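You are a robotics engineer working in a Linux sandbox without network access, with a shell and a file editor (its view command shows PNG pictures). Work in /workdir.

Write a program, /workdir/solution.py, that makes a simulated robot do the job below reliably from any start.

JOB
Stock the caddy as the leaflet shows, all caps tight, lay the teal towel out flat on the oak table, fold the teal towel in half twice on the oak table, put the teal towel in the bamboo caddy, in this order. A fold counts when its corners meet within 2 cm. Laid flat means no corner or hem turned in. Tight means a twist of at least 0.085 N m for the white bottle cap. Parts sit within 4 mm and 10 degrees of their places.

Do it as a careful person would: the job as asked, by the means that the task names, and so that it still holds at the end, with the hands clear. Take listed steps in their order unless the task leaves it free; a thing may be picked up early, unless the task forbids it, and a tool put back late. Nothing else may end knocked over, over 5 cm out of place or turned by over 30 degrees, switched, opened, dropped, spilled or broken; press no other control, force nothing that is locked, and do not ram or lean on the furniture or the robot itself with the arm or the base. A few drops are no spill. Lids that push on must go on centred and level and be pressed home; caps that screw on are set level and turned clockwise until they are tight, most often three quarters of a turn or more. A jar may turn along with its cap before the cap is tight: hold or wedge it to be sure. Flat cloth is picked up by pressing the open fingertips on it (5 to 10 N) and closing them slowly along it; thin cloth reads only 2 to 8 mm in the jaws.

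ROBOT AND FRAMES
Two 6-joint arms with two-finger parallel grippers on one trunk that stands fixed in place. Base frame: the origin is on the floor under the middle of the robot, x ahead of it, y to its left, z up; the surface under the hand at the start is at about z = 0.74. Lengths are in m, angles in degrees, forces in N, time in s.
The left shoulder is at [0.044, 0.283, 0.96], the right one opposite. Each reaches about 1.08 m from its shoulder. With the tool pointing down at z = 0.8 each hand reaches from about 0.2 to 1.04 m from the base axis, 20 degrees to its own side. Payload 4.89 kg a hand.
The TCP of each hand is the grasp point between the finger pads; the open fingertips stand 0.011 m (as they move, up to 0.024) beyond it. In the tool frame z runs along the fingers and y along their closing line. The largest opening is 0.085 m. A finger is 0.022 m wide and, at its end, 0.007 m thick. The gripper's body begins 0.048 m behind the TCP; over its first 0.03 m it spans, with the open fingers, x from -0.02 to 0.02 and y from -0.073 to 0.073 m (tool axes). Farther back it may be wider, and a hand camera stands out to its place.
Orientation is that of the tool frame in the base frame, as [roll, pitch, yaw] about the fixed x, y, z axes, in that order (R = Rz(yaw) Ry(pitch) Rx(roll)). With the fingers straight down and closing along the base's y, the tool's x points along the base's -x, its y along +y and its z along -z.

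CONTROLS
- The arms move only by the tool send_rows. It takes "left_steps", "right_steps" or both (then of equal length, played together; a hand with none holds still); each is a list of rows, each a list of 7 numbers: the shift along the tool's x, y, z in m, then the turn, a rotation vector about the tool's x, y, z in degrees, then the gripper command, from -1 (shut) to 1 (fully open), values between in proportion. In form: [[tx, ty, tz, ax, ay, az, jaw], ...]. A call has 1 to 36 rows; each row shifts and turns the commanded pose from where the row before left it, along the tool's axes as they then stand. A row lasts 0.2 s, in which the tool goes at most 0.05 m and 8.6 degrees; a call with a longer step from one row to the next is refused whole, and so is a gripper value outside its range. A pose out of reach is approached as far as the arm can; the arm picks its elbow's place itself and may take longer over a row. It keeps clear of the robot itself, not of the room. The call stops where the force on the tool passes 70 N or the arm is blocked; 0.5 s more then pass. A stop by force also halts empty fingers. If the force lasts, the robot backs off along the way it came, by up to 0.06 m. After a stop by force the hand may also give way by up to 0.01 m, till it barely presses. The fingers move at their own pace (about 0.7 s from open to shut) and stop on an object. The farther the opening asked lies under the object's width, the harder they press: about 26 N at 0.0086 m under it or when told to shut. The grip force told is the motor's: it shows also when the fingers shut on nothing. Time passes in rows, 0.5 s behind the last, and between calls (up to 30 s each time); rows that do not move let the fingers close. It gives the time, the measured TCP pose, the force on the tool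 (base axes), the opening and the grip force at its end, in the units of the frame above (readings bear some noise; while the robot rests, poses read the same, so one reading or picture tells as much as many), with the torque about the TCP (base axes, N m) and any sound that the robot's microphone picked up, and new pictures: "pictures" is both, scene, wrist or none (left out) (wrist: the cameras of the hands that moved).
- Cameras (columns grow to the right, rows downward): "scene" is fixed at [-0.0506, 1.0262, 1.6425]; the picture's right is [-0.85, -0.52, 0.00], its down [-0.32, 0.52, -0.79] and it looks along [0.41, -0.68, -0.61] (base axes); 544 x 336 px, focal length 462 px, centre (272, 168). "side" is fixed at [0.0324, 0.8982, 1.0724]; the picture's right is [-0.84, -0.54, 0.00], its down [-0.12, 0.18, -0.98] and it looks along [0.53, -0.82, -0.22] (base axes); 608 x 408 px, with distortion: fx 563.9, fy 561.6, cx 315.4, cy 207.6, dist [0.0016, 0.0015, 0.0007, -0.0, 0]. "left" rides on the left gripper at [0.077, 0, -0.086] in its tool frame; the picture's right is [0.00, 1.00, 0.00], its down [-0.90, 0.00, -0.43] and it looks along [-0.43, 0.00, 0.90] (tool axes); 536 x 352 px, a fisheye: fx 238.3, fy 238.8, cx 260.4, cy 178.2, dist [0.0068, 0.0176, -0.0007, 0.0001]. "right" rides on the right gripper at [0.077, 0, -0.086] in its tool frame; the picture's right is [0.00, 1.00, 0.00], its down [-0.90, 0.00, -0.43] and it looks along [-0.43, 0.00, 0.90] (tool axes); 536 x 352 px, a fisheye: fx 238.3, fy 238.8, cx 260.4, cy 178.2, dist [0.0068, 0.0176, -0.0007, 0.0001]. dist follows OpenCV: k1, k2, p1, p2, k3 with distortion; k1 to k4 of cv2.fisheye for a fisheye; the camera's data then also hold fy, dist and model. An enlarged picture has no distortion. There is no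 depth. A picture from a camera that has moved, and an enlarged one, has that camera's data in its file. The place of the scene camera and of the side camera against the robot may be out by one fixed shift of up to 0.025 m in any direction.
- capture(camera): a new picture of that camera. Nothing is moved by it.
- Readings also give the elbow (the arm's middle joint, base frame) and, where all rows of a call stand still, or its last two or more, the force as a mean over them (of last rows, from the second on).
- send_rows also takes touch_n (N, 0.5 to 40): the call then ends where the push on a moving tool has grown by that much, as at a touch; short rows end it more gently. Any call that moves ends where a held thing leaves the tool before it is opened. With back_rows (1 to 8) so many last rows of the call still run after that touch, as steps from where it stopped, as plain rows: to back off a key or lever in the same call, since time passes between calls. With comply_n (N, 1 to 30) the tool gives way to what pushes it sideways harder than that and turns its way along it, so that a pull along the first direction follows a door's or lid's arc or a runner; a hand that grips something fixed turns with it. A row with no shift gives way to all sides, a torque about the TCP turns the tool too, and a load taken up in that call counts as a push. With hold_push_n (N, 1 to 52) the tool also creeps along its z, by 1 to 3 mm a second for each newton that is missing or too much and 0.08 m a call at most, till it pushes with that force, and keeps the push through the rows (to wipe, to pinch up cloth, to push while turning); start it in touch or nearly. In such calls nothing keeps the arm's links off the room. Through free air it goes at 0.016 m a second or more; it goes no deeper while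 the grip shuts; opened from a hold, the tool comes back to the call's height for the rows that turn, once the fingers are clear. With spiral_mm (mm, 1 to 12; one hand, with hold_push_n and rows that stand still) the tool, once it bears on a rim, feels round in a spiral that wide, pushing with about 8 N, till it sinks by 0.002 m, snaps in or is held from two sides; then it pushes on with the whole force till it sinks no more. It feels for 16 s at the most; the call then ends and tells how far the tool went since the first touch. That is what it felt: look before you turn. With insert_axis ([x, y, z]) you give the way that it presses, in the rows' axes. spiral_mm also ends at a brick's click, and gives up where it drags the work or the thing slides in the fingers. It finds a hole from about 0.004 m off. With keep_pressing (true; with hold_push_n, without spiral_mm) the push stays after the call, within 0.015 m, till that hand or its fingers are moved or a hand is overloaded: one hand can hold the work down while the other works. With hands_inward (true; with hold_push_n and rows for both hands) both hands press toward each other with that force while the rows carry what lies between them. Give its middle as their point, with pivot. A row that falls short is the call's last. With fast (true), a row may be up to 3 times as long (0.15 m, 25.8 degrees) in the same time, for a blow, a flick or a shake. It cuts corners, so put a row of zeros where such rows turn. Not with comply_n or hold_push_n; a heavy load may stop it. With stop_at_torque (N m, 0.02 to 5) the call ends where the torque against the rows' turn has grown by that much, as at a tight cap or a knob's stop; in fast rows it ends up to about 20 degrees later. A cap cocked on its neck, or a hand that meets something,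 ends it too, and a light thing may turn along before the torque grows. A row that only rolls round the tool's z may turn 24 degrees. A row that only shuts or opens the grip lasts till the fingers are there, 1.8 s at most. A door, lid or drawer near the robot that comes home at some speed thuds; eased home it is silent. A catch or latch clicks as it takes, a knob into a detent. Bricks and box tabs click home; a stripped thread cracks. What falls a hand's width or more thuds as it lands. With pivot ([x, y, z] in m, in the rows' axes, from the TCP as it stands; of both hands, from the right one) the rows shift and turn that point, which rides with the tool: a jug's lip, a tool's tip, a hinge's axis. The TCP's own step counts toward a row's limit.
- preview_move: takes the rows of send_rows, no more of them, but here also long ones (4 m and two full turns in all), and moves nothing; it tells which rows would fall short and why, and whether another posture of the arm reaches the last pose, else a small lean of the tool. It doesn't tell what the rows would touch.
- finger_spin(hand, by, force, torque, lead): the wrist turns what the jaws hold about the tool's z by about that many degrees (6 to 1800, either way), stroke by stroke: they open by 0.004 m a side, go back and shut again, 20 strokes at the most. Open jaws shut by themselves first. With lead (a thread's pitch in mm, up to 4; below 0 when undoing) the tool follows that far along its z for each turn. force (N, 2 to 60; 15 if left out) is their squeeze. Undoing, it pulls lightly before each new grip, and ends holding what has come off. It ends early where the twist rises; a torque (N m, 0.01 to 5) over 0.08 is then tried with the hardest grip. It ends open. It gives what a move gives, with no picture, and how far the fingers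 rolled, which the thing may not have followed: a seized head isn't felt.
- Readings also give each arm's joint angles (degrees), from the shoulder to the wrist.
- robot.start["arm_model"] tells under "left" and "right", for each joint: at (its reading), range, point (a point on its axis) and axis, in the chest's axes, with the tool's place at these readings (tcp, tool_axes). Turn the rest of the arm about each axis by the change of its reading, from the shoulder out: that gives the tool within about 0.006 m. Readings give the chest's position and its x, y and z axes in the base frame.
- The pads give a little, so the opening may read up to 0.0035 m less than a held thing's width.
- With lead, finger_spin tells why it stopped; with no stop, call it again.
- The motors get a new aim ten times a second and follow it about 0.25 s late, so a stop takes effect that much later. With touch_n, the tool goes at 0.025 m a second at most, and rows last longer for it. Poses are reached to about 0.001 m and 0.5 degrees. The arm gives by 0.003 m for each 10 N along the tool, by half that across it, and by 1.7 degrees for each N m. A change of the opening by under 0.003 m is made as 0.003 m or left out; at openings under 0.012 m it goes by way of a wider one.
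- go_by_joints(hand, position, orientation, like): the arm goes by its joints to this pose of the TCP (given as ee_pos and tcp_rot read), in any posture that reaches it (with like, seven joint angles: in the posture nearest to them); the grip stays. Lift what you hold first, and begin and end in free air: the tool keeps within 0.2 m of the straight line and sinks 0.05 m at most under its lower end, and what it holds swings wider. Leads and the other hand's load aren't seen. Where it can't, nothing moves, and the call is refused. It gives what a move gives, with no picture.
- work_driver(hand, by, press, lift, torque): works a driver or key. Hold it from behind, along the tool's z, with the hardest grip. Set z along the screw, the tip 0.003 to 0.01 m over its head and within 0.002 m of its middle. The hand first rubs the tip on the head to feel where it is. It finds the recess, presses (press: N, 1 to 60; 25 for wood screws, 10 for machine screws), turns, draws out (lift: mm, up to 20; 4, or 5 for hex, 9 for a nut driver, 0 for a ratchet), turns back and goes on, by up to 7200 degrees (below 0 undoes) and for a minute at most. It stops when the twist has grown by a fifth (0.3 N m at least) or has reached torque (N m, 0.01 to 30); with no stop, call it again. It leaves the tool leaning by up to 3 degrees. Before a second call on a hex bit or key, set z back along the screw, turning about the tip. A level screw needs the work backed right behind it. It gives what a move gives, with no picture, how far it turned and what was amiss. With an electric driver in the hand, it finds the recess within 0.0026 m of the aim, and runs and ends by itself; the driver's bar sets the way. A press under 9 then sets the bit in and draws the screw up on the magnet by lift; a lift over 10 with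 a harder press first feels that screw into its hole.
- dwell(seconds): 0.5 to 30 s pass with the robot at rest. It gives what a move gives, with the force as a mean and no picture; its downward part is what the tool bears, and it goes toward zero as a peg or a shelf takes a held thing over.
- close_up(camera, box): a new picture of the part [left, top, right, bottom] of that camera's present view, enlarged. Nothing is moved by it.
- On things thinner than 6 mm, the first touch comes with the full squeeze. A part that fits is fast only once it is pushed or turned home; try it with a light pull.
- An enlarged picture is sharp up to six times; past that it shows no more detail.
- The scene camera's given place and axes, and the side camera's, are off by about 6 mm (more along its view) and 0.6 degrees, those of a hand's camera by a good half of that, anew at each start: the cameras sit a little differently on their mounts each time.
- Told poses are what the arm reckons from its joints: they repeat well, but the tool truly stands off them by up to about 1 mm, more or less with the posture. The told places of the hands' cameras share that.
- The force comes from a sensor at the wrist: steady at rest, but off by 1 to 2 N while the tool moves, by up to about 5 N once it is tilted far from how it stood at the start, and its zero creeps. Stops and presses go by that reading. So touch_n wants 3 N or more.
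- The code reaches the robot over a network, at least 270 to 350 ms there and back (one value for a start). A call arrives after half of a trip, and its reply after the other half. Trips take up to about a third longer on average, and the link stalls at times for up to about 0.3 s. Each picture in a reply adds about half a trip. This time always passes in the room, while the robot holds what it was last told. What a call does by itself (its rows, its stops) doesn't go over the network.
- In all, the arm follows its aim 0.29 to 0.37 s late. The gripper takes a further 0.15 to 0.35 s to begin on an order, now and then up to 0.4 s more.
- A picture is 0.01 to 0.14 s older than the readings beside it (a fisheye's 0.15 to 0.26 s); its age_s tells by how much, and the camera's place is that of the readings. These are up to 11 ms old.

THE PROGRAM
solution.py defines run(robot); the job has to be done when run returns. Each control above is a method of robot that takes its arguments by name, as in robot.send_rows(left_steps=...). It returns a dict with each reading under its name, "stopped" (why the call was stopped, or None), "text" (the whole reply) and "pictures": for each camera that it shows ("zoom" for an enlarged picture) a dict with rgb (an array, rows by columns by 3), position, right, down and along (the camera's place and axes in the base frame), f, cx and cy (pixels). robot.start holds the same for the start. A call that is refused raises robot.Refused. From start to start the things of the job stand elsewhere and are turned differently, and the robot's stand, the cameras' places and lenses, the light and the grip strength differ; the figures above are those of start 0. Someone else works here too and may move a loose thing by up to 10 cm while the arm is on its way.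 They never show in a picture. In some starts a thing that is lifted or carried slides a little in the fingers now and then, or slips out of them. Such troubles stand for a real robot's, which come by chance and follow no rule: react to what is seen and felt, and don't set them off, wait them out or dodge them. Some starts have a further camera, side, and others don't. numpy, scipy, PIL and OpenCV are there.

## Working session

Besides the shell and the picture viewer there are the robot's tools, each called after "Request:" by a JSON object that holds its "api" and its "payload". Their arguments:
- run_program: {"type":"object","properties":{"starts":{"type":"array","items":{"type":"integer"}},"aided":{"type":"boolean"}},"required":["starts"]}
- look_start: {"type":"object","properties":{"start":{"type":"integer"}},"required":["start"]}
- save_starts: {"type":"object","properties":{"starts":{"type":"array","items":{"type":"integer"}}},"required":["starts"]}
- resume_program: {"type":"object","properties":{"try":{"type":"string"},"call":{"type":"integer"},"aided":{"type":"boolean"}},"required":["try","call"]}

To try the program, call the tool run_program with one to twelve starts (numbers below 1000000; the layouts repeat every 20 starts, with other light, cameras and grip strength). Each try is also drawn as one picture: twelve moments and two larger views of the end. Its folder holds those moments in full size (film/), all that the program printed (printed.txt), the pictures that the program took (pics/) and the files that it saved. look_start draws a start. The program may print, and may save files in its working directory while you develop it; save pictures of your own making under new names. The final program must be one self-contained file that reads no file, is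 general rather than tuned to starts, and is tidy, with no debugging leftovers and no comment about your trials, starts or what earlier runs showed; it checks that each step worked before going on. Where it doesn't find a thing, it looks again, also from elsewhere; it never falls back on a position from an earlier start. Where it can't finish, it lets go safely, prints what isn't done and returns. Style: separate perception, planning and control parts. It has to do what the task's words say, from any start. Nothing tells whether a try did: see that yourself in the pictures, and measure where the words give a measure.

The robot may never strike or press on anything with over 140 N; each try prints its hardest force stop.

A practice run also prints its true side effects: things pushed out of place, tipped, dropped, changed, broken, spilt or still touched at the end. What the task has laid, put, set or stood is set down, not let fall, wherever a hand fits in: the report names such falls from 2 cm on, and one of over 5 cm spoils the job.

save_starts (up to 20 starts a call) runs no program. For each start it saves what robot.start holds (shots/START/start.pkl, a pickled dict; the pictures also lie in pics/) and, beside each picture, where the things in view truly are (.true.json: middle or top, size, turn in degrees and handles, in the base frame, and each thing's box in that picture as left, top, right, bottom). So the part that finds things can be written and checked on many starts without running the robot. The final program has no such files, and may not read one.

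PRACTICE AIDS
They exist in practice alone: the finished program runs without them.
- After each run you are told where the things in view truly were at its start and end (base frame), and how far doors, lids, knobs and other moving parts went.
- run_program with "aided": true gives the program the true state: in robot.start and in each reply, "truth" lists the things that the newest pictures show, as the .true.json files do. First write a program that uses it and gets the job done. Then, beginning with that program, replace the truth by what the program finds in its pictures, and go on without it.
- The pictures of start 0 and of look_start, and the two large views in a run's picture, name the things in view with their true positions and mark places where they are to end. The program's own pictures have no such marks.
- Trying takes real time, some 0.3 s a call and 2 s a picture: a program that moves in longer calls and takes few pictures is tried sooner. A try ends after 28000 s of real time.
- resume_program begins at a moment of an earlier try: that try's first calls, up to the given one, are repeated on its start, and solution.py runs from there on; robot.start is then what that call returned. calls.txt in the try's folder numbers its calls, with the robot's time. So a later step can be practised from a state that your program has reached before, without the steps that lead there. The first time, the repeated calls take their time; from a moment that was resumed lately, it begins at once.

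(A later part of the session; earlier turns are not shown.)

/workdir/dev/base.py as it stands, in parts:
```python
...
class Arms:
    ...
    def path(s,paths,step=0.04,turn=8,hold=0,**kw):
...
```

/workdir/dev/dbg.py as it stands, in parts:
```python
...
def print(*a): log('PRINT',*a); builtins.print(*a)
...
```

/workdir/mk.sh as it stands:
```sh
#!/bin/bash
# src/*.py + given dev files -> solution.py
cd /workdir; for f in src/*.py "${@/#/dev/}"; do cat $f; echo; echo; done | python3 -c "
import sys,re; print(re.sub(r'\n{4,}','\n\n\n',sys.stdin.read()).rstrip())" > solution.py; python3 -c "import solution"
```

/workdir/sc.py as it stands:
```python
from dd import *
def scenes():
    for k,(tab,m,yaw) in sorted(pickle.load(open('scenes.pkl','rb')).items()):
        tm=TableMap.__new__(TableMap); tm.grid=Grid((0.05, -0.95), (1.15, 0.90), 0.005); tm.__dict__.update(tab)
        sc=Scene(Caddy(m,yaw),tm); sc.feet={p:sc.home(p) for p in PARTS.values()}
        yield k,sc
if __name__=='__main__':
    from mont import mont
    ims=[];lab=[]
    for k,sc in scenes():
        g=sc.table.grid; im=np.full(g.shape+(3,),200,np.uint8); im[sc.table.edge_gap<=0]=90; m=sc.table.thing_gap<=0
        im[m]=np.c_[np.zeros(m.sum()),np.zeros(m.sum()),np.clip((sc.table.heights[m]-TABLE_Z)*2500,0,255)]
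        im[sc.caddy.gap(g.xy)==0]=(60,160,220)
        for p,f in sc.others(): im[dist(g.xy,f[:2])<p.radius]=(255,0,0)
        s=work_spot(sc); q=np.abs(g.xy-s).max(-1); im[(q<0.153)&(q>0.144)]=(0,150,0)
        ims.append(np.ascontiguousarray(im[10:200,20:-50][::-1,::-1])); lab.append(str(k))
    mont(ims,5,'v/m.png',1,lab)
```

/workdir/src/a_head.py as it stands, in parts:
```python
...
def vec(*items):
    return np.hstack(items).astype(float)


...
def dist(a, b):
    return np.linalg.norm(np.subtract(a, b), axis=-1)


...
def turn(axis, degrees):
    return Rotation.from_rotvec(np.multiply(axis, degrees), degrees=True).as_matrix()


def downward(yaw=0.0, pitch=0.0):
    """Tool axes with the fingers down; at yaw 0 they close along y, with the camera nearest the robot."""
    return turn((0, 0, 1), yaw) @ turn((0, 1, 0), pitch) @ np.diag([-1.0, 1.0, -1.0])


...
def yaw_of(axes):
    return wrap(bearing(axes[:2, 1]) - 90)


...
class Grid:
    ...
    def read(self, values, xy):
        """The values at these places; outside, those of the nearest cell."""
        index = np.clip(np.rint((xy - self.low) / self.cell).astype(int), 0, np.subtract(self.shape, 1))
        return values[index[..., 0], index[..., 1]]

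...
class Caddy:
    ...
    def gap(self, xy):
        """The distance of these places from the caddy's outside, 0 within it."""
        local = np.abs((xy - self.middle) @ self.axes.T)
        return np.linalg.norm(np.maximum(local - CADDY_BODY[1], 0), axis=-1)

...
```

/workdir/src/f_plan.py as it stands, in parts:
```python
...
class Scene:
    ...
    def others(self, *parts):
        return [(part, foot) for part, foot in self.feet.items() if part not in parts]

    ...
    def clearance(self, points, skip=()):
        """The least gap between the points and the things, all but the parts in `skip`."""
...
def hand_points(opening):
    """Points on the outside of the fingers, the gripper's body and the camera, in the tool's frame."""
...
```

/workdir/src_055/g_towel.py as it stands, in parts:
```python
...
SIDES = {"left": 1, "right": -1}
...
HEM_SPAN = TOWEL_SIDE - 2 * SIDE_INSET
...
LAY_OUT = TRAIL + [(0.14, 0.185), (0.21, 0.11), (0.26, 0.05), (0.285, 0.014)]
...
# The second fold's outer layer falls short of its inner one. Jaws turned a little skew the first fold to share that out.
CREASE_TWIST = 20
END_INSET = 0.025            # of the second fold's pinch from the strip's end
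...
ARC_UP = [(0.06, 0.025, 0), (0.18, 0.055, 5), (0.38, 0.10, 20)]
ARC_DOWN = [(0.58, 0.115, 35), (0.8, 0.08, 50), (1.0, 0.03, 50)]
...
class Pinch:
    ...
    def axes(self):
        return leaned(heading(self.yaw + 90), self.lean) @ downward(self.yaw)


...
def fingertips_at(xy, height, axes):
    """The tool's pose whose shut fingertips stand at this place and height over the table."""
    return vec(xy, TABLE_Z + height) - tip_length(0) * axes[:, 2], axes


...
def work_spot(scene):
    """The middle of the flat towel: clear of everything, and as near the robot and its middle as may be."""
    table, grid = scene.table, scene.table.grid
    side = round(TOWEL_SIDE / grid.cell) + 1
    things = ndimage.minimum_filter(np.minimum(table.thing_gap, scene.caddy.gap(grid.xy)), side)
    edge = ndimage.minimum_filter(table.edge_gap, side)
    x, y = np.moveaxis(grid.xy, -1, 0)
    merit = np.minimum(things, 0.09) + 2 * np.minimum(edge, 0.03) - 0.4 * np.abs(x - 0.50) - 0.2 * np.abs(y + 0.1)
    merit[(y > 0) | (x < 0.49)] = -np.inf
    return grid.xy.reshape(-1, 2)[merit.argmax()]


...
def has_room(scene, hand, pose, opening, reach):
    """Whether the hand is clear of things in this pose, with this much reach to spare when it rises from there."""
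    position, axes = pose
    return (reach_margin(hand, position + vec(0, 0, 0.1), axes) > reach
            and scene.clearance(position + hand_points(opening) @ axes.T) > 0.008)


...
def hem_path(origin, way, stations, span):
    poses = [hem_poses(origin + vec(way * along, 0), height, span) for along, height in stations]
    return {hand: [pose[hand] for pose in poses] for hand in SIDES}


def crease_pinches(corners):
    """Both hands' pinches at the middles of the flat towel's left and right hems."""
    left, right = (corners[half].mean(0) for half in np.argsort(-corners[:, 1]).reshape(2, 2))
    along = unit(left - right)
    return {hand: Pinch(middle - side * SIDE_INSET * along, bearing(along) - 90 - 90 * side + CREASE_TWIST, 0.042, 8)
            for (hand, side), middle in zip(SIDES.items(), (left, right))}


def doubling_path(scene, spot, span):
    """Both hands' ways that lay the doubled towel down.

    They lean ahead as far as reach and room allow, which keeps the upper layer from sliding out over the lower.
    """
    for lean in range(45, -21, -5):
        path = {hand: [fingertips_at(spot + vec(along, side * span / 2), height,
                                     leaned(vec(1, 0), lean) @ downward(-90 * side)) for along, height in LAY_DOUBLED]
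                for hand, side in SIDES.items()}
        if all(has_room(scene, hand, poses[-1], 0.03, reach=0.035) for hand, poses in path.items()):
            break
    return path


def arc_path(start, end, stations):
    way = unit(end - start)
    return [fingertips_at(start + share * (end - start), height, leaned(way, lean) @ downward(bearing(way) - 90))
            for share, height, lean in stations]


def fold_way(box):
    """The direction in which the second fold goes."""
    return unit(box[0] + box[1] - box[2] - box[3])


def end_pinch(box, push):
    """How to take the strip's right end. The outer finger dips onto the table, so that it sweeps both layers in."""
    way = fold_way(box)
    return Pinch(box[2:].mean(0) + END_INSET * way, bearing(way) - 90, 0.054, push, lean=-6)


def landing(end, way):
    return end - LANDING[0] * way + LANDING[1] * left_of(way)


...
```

View /workdir/v/m.png

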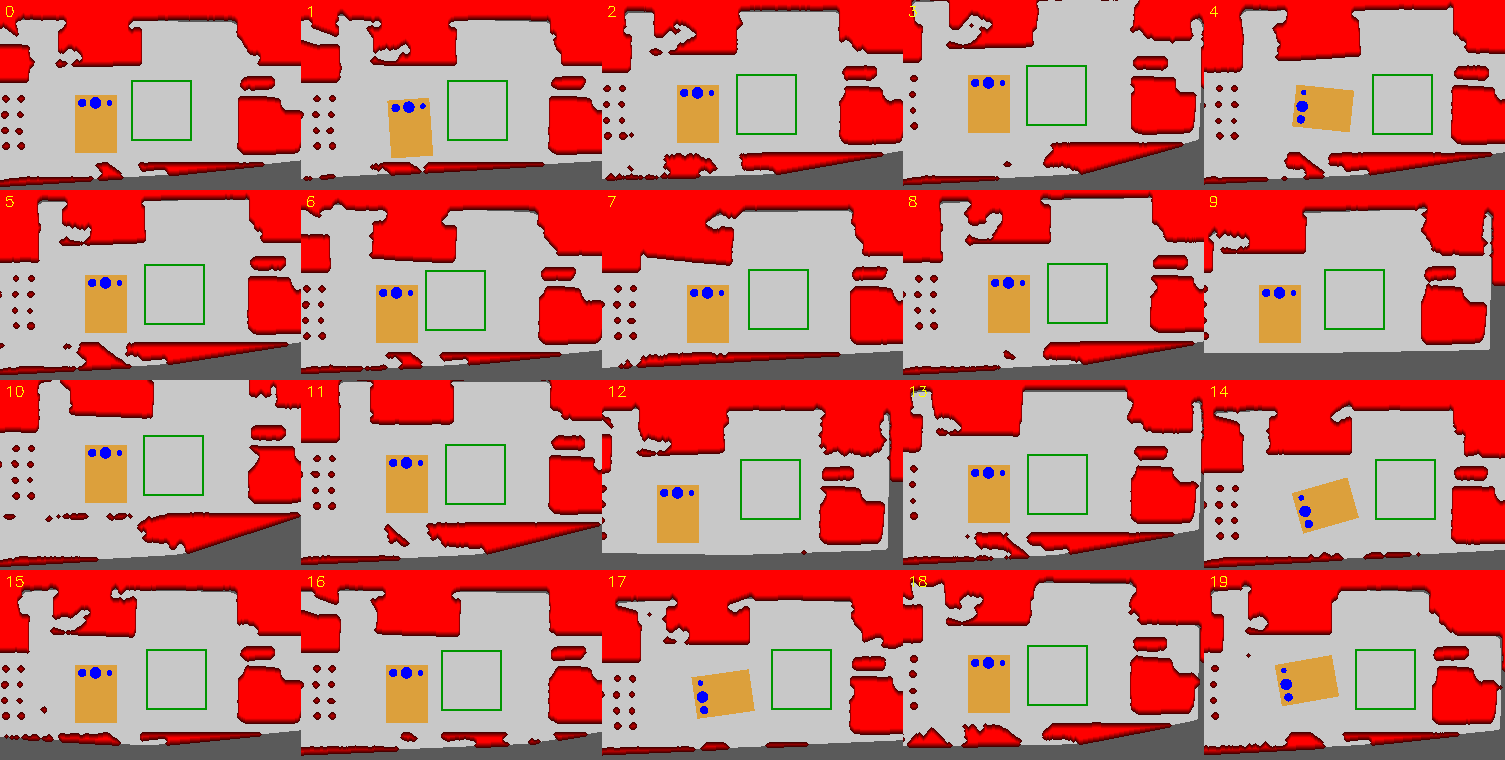

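```bash
cd /workdir && export OMP_NUM_THREADS=1 OPENBLAS_NUM_THREADS=1; python3 - <<'E'
p='src/g_towel.py'; s=open(p).read()
a=s.index("    things = ndimage.minimum_filter(np.minimum"); b=s.index("    merit[(y > 0)")
s=s[:a]+'''    parts = np.min([dist(grid.xy, foot[:2]) - part.radius for part, foot in scene.others()], axis=0)
    gaps = (table.thing_gap, 0.09, 1), (scene.caddy.gap(grid.xy), 0.08, 1), (parts, 0.13, 1), (table.edge_gap, 0.03, 2)
    x, y = np.moveaxis(grid.xy, -1, 0)
    merit = sum(weight * np.minimum(ndimage.minimum_filter(gap, side), enough) for gap, enough, weight in gaps)
    merit -= 0.4 * np.abs(x - 0.50) + 0.2 * np.abs(y + 0.1)
'''+s[b:]
s=s.replace("CREASE_TWIST = 20","CREASE_TWIST = 15")
open(p,'w').write(s)
E
cat > sc2.py <<'E'
from sc import *
def clear(sc,poses,op):
    out=[]
    for (p0,a0),(p1,a1) in zip(poses,poses[1:]):
        for t in np.linspace(0,1,5):
            a=a0@turn(Rotation.from_matrix(a0.T@a1).as_rotvec(degrees=True),t)
            out.append(sc.clearance(p0+t*(p1-p0)+hand_points(op)@a.T))
    return 1000*min(out)
def letgo(pose,back):
    p,a=pose; q=p-back*a[:,2]; return [pose,(q,a),(q+vec(0,0,0.06),downward(yaw_of(a)))]
for k,sc in scenes():
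    s=work_spot(sc); P=doubling_path(sc,s,0.256); lean=np.degrees(np.arccos(-P['left'][-1][1][2,2]))
    corners=s+0.15*np.array([[1,1],[-1,1],[-1,-1],[1,-1.]]); pin=crease_pinches(corners)
    box=s+vec(-0.012,0)+np.array([[.075,.15],[-.075,.15],[-.075,-.15],[.075,-.15]]); ep=end_pinch(box,8); way=fold_way(box)
    arc=arc_path(ep.point,landing(box[:2].mean(0)-0.016*way,way),ARC_UP+ARC_DOWN)
    lay={w:hem_path(s-vec(w*0.158,0),w,LAY_OUT,HEM_SPAN) for w in(-1,1)}
    print(k,s,'lean %.0f'%lean,'pinch %.0f'%clear(sc,[fingertips_at(pin['left'].point,h,pin['left'].axes) for h in(0.1,0)],0.042),
      'lay1 %.0f %.0f'%tuple(clear(sc,P[h]+letgo(P[h][-1],0.03),0.03) for h in SIDES),'arc %.0f'%clear(sc,arc+letgo(arc[-1],0.07),0.025),
      'spread',[round(clear(sc,lay[w][h]+letgo(lay[w][h][-1],0.07),0.03)) for w in(-1,1) for h in SIDES])
E
python3 sc2.py
```

```text
0 [ 0.5  -0.25] lean 45 pinch 107 lay1 35 60 arc 52 spread [75, 59, 59, 60]
1 [ 0.5  -0.32] lean 30 pinch 113 lay1 50 40 arc 58 spread [75, 35, 59, 47]
2 [ 0.525 -0.19 ] lean 40 pinch 67 lay1 16 75 arc 23 spread [55, 50, 61, 81]
3 [ 0.575 -0.14 ] lean 40 pinch 67 lay1 2 75 arc 23 spread [78, 50, 50, 81]
4 [ 0.525 -0.33 ] lean 20 pinch 61 lay1 69 33 arc 35 spread [50, 35, 72, 35]
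5 [ 0.525 -0.24 ] lean 45 pinch 67 lay1 0 75 arc 23 spread [50, 50, 61, 81]
6 [ 0.495 -0.315] lean 35 pinch 142 lay1 42 25 arc 50 spread [70, 2, 40, 35]
7 [ 0.5  -0.24] lean 45 pinch 59 lay1 32 100 arc 13 spread [75, 75, 35, 89]
8 [ 0.53 -0.24] lean 40 pinch 67 lay1 16 75 arc 20 spread [55, 50, 62, 81]
9 [ 0.5 -0.1] lean 45 pinch 68 lay1 60 105 arc 20 spread [85, 105, 80, 105]
10 [ 0.62 -0.24] lean 20 pinch 49 lay1 36 65 arc 26 spread [62, 45, 46, 77]
11 [ 0.575 -0.24 ] lean 30 pinch 67 lay1 53 70 arc 23 spread [50, 50, 60, 81]
12 [ 0.5  -0.19] lean 45 pinch 142 lay1 36 30 arc 75 spread [90, 35, 36, 35]
13 [ 0.525 -0.14 ] lean 45 pinch 67 lay1 42 75 arc 23 spread [50, 50, 61, 81]
14 [ 0.5   -0.345] lean 25 pinch 67 lay1 68 31 arc 44 spread [74, 35, 46, 35]
15 [ 0.5  -0.23] lean 45 pinch 91 lay1 36 76 arc 38 spread [75, 75, 59, 80]
16 [ 0.5   -0.345] lean 25 pinch 147 lay1 57 31 arc 65 spread [75, 35, 59, 35]
17 [ 0.5  -0.34] lean 25 pinch 63 lay1 65 31 arc 40 spread [74, 35, 42, 35]
18 [ 0.525 -0.14 ] lean 40 pinch 67 lay1 11 76 arc 23 spread [78, 50, 60, 86]
19 [ 0.5  -0.25] lean 45 pinch 61 lay1 50 22 arc 33 spread [75, 35, 80, 35]
```

```bash
cd /workdir && export OMP_NUM_THREADS=1 OPENBLAS_NUM_THREADS=1; python3 - <<'E'
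p='src/g_towel.py'; s=open(p).read()
s=s.replace("gaps = (table.thing_gap, 0.09, 1), (scene.caddy.gap(grid.xy), 0.08, 1), (parts, 0.13, 1), (table.edge_gap, 0.03, 2)","gaps = (table.thing_gap, 0.06, 1), (scene.caddy.gap(grid.xy), 0.09, 1), (parts, 0.13, 1), (table.edge_gap, 0.03, 2)")
s=s.replace('''        if all(has_room(scene, hand, poses[-1], 0.03, reach=0.035) for hand, poses in path.items()):
''','''        if all(has_room(scene, hand, (position - back * axes[:, 2], axes), 0.03, reach=0.035 - back)
               for hand, (*_, (position, axes)) in path.items() for back in (0, 0.035)):
''')
open(p,'w').write(s)
E
python3 sc2.py
```

```text
0 [ 0.5  -0.19] lean 35 pinch 59 lay1 14 95 arc 13 spread [63, 75, 30, 89]
1 [ 0.5  -0.25] lean 35 pinch 51 lay1 14 95 arc 16 spread [75, 75, 30, 89]
2 [ 0.5  -0.19] lean 45 pinch 67 lay1 13 55 arc 42 spread [30, 29, 54, 66]
3 [ 0.545 -0.14 ] lean 40 pinch 67 lay1 30 54 arc 47 spread [59, 29, 54, 53]
4 [ 0.5  -0.34] lean 25 pinch 63 lay1 52 31 arc 43 spread [29, 29, 58, 35]
5 [ 0.5  -0.24] lean 45 pinch 67 lay1 22 55 arc 42 spread [29, 29, 54, 69]
6 [ 0.495 -0.19 ] lean 30 pinch 61 lay1 12 90 arc 14 spread [35, 70, 19, 88]
7 [ 0.5  -0.24] lean 45 pinch 59 lay1 32 100 arc 13 spread [75, 75, 35, 89]
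8 [ 0.5  -0.24] lean 45 pinch 67 lay1 17 54 arc 42 spread [29, 29, 54, 64]
9 [ 0.5 -0.1] lean 45 pinch 68 lay1 60 105 arc 20 spread [85, 105, 80, 105]
10 [ 0.595 -0.24 ] lean 25 pinch 67 lay1 35 51 arc 32 spread [38, 29, 40, 53]
11 [ 0.545 -0.24 ] lean 40 pinch 67 lay1 45 54 arc 47 spread [29, 29, 54, 53]
12 [ 0.5  -0.15] lean 45 pinch 107 lay1 30 60 arc 52 spread [65, 55, 35, 67]
13 [ 0.5  -0.14] lean 45 pinch 67 lay1 48 55 arc 42 spread [29, 29, 54, 66]
14 [ 0.5   -0.365] lean 20 pinch 77 lay1 88 21 arc 50 spread [76, 2, 61, 35]
15 [ 0.5  -0.19] lean 30 pinch 59 lay1 30 95 arc 13 spread [75, 75, 35, 89]
16 [ 0.5  -0.24] lean 30 pinch 59 lay1 35 95 arc 13 spread [64, 75, 29, 89]
17 [ 0.5  -0.35] lean 25 pinch 67 lay1 71 31 arc 46 spread [75, 35, 49, 35]
18 [ 0.5  -0.14] lean 40 pinch 67 lay1 35 55 arc 42 spread [59, 29, 54, 63]
19 [ 0.5   -0.265] lean 45 pinch 65 lay1 59 13 arc 43 spread [75, 2, 87, 26]
```

```bash
cd /workdir && export OMP_NUM_THREADS=1 OPENBLAS_NUM_THREADS=1; sed -i 's/gaps = (table.thing_gap, 0.06, 1), (scene.caddy.gap(grid.xy), 0.09, 1), (parts, 0.13, 1)/gaps = (table.thing_gap, 0.07, 1), (scene.caddy.gap(grid.xy), 0.07, 1), (parts, 0.14, 1)/' src/g_towel.py; python3 sc2.py
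```

```text
0 [ 0.5 -0.2] lean 35 pinch 68 lay1 14 95 arc 20 spread [75, 75, 30, 89]
1 [ 0.5  -0.26] lean 35 pinch 61 lay1 14 95 arc 22 spread [75, 75, 30, 89]
2 [ 0.505 -0.2  ] lean 45 pinch 72 lay1 21 56 arc 41 spread [35, 30, 65, 66]
3 [ 0.555 -0.15 ] lean 40 pinch 72 lay1 23 55 arc 41 spread [59, 30, 65, 63]
4 [ 0.505 -0.32 ] lean 30 pinch 60 lay1 54 35 arc 31 spread [30, 30, 63, 36]
5 [ 0.505 -0.25 ] lean 45 pinch 72 lay1 21 56 arc 41 spread [30, 30, 65, 71]
6 [ 0.495 -0.315] lean 35 pinch 142 lay1 42 25 arc 50 spread [70, 2, 40, 35]
7 [ 0.5  -0.25] lean 45 pinch 68 lay1 39 100 arc 20 spread [75, 75, 39, 89]
8 [ 0.51 -0.25] lean 40 pinch 72 lay1 35 55 arc 37 spread [35, 30, 66, 66]
9 [ 0.5 -0.1] lean 45 pinch 68 lay1 60 105 arc 20 spread [85, 105, 80, 105]
10 [ 0.605 -0.25 ] lean 20 pinch 67 lay1 45 53 arc 34 spread [45, 30, 47, 63]
11 [ 0.555 -0.25 ] lean 35 pinch 72 lay1 55 55 arc 41 spread [30, 30, 65, 63]
12 [ 0.5   -0.165] lean 45 pinch 120 lay1 30 49 arc 61 spread [67, 40, 35, 55]
13 [ 0.505 -0.15 ] lean 45 pinch 72 lay1 49 56 arc 41 spread [30, 30, 65, 66]
14 [ 0.5   -0.345] lean 25 pinch 67 lay1 68 31 arc 44 spread [74, 35, 46, 35]
15 [ 0.5 -0.2] lean 40 pinch 68 lay1 13 100 arc 20 spread [75, 75, 42, 89]
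16 [ 0.495 -0.25 ] lean 35 pinch 70 lay1 14 90 arc 21 spread [69, 70, 30, 88]
17 [ 0.5  -0.33] lean 30 pinch 61 lay1 51 39 arc 33 spread [74, 35, 35, 40]
18 [ 0.505 -0.15 ] lean 40 pinch 72 lay1 30 55 arc 41 spread [59, 30, 65, 66]
19 [ 0.5   -0.245] lean 45 pinch 60 lay1 47 22 arc 30 spread [75, 35, 79, 35]
```

```bash
cd /workdir && ./mk.sh dbg.py && echo built
```

```text
built
```

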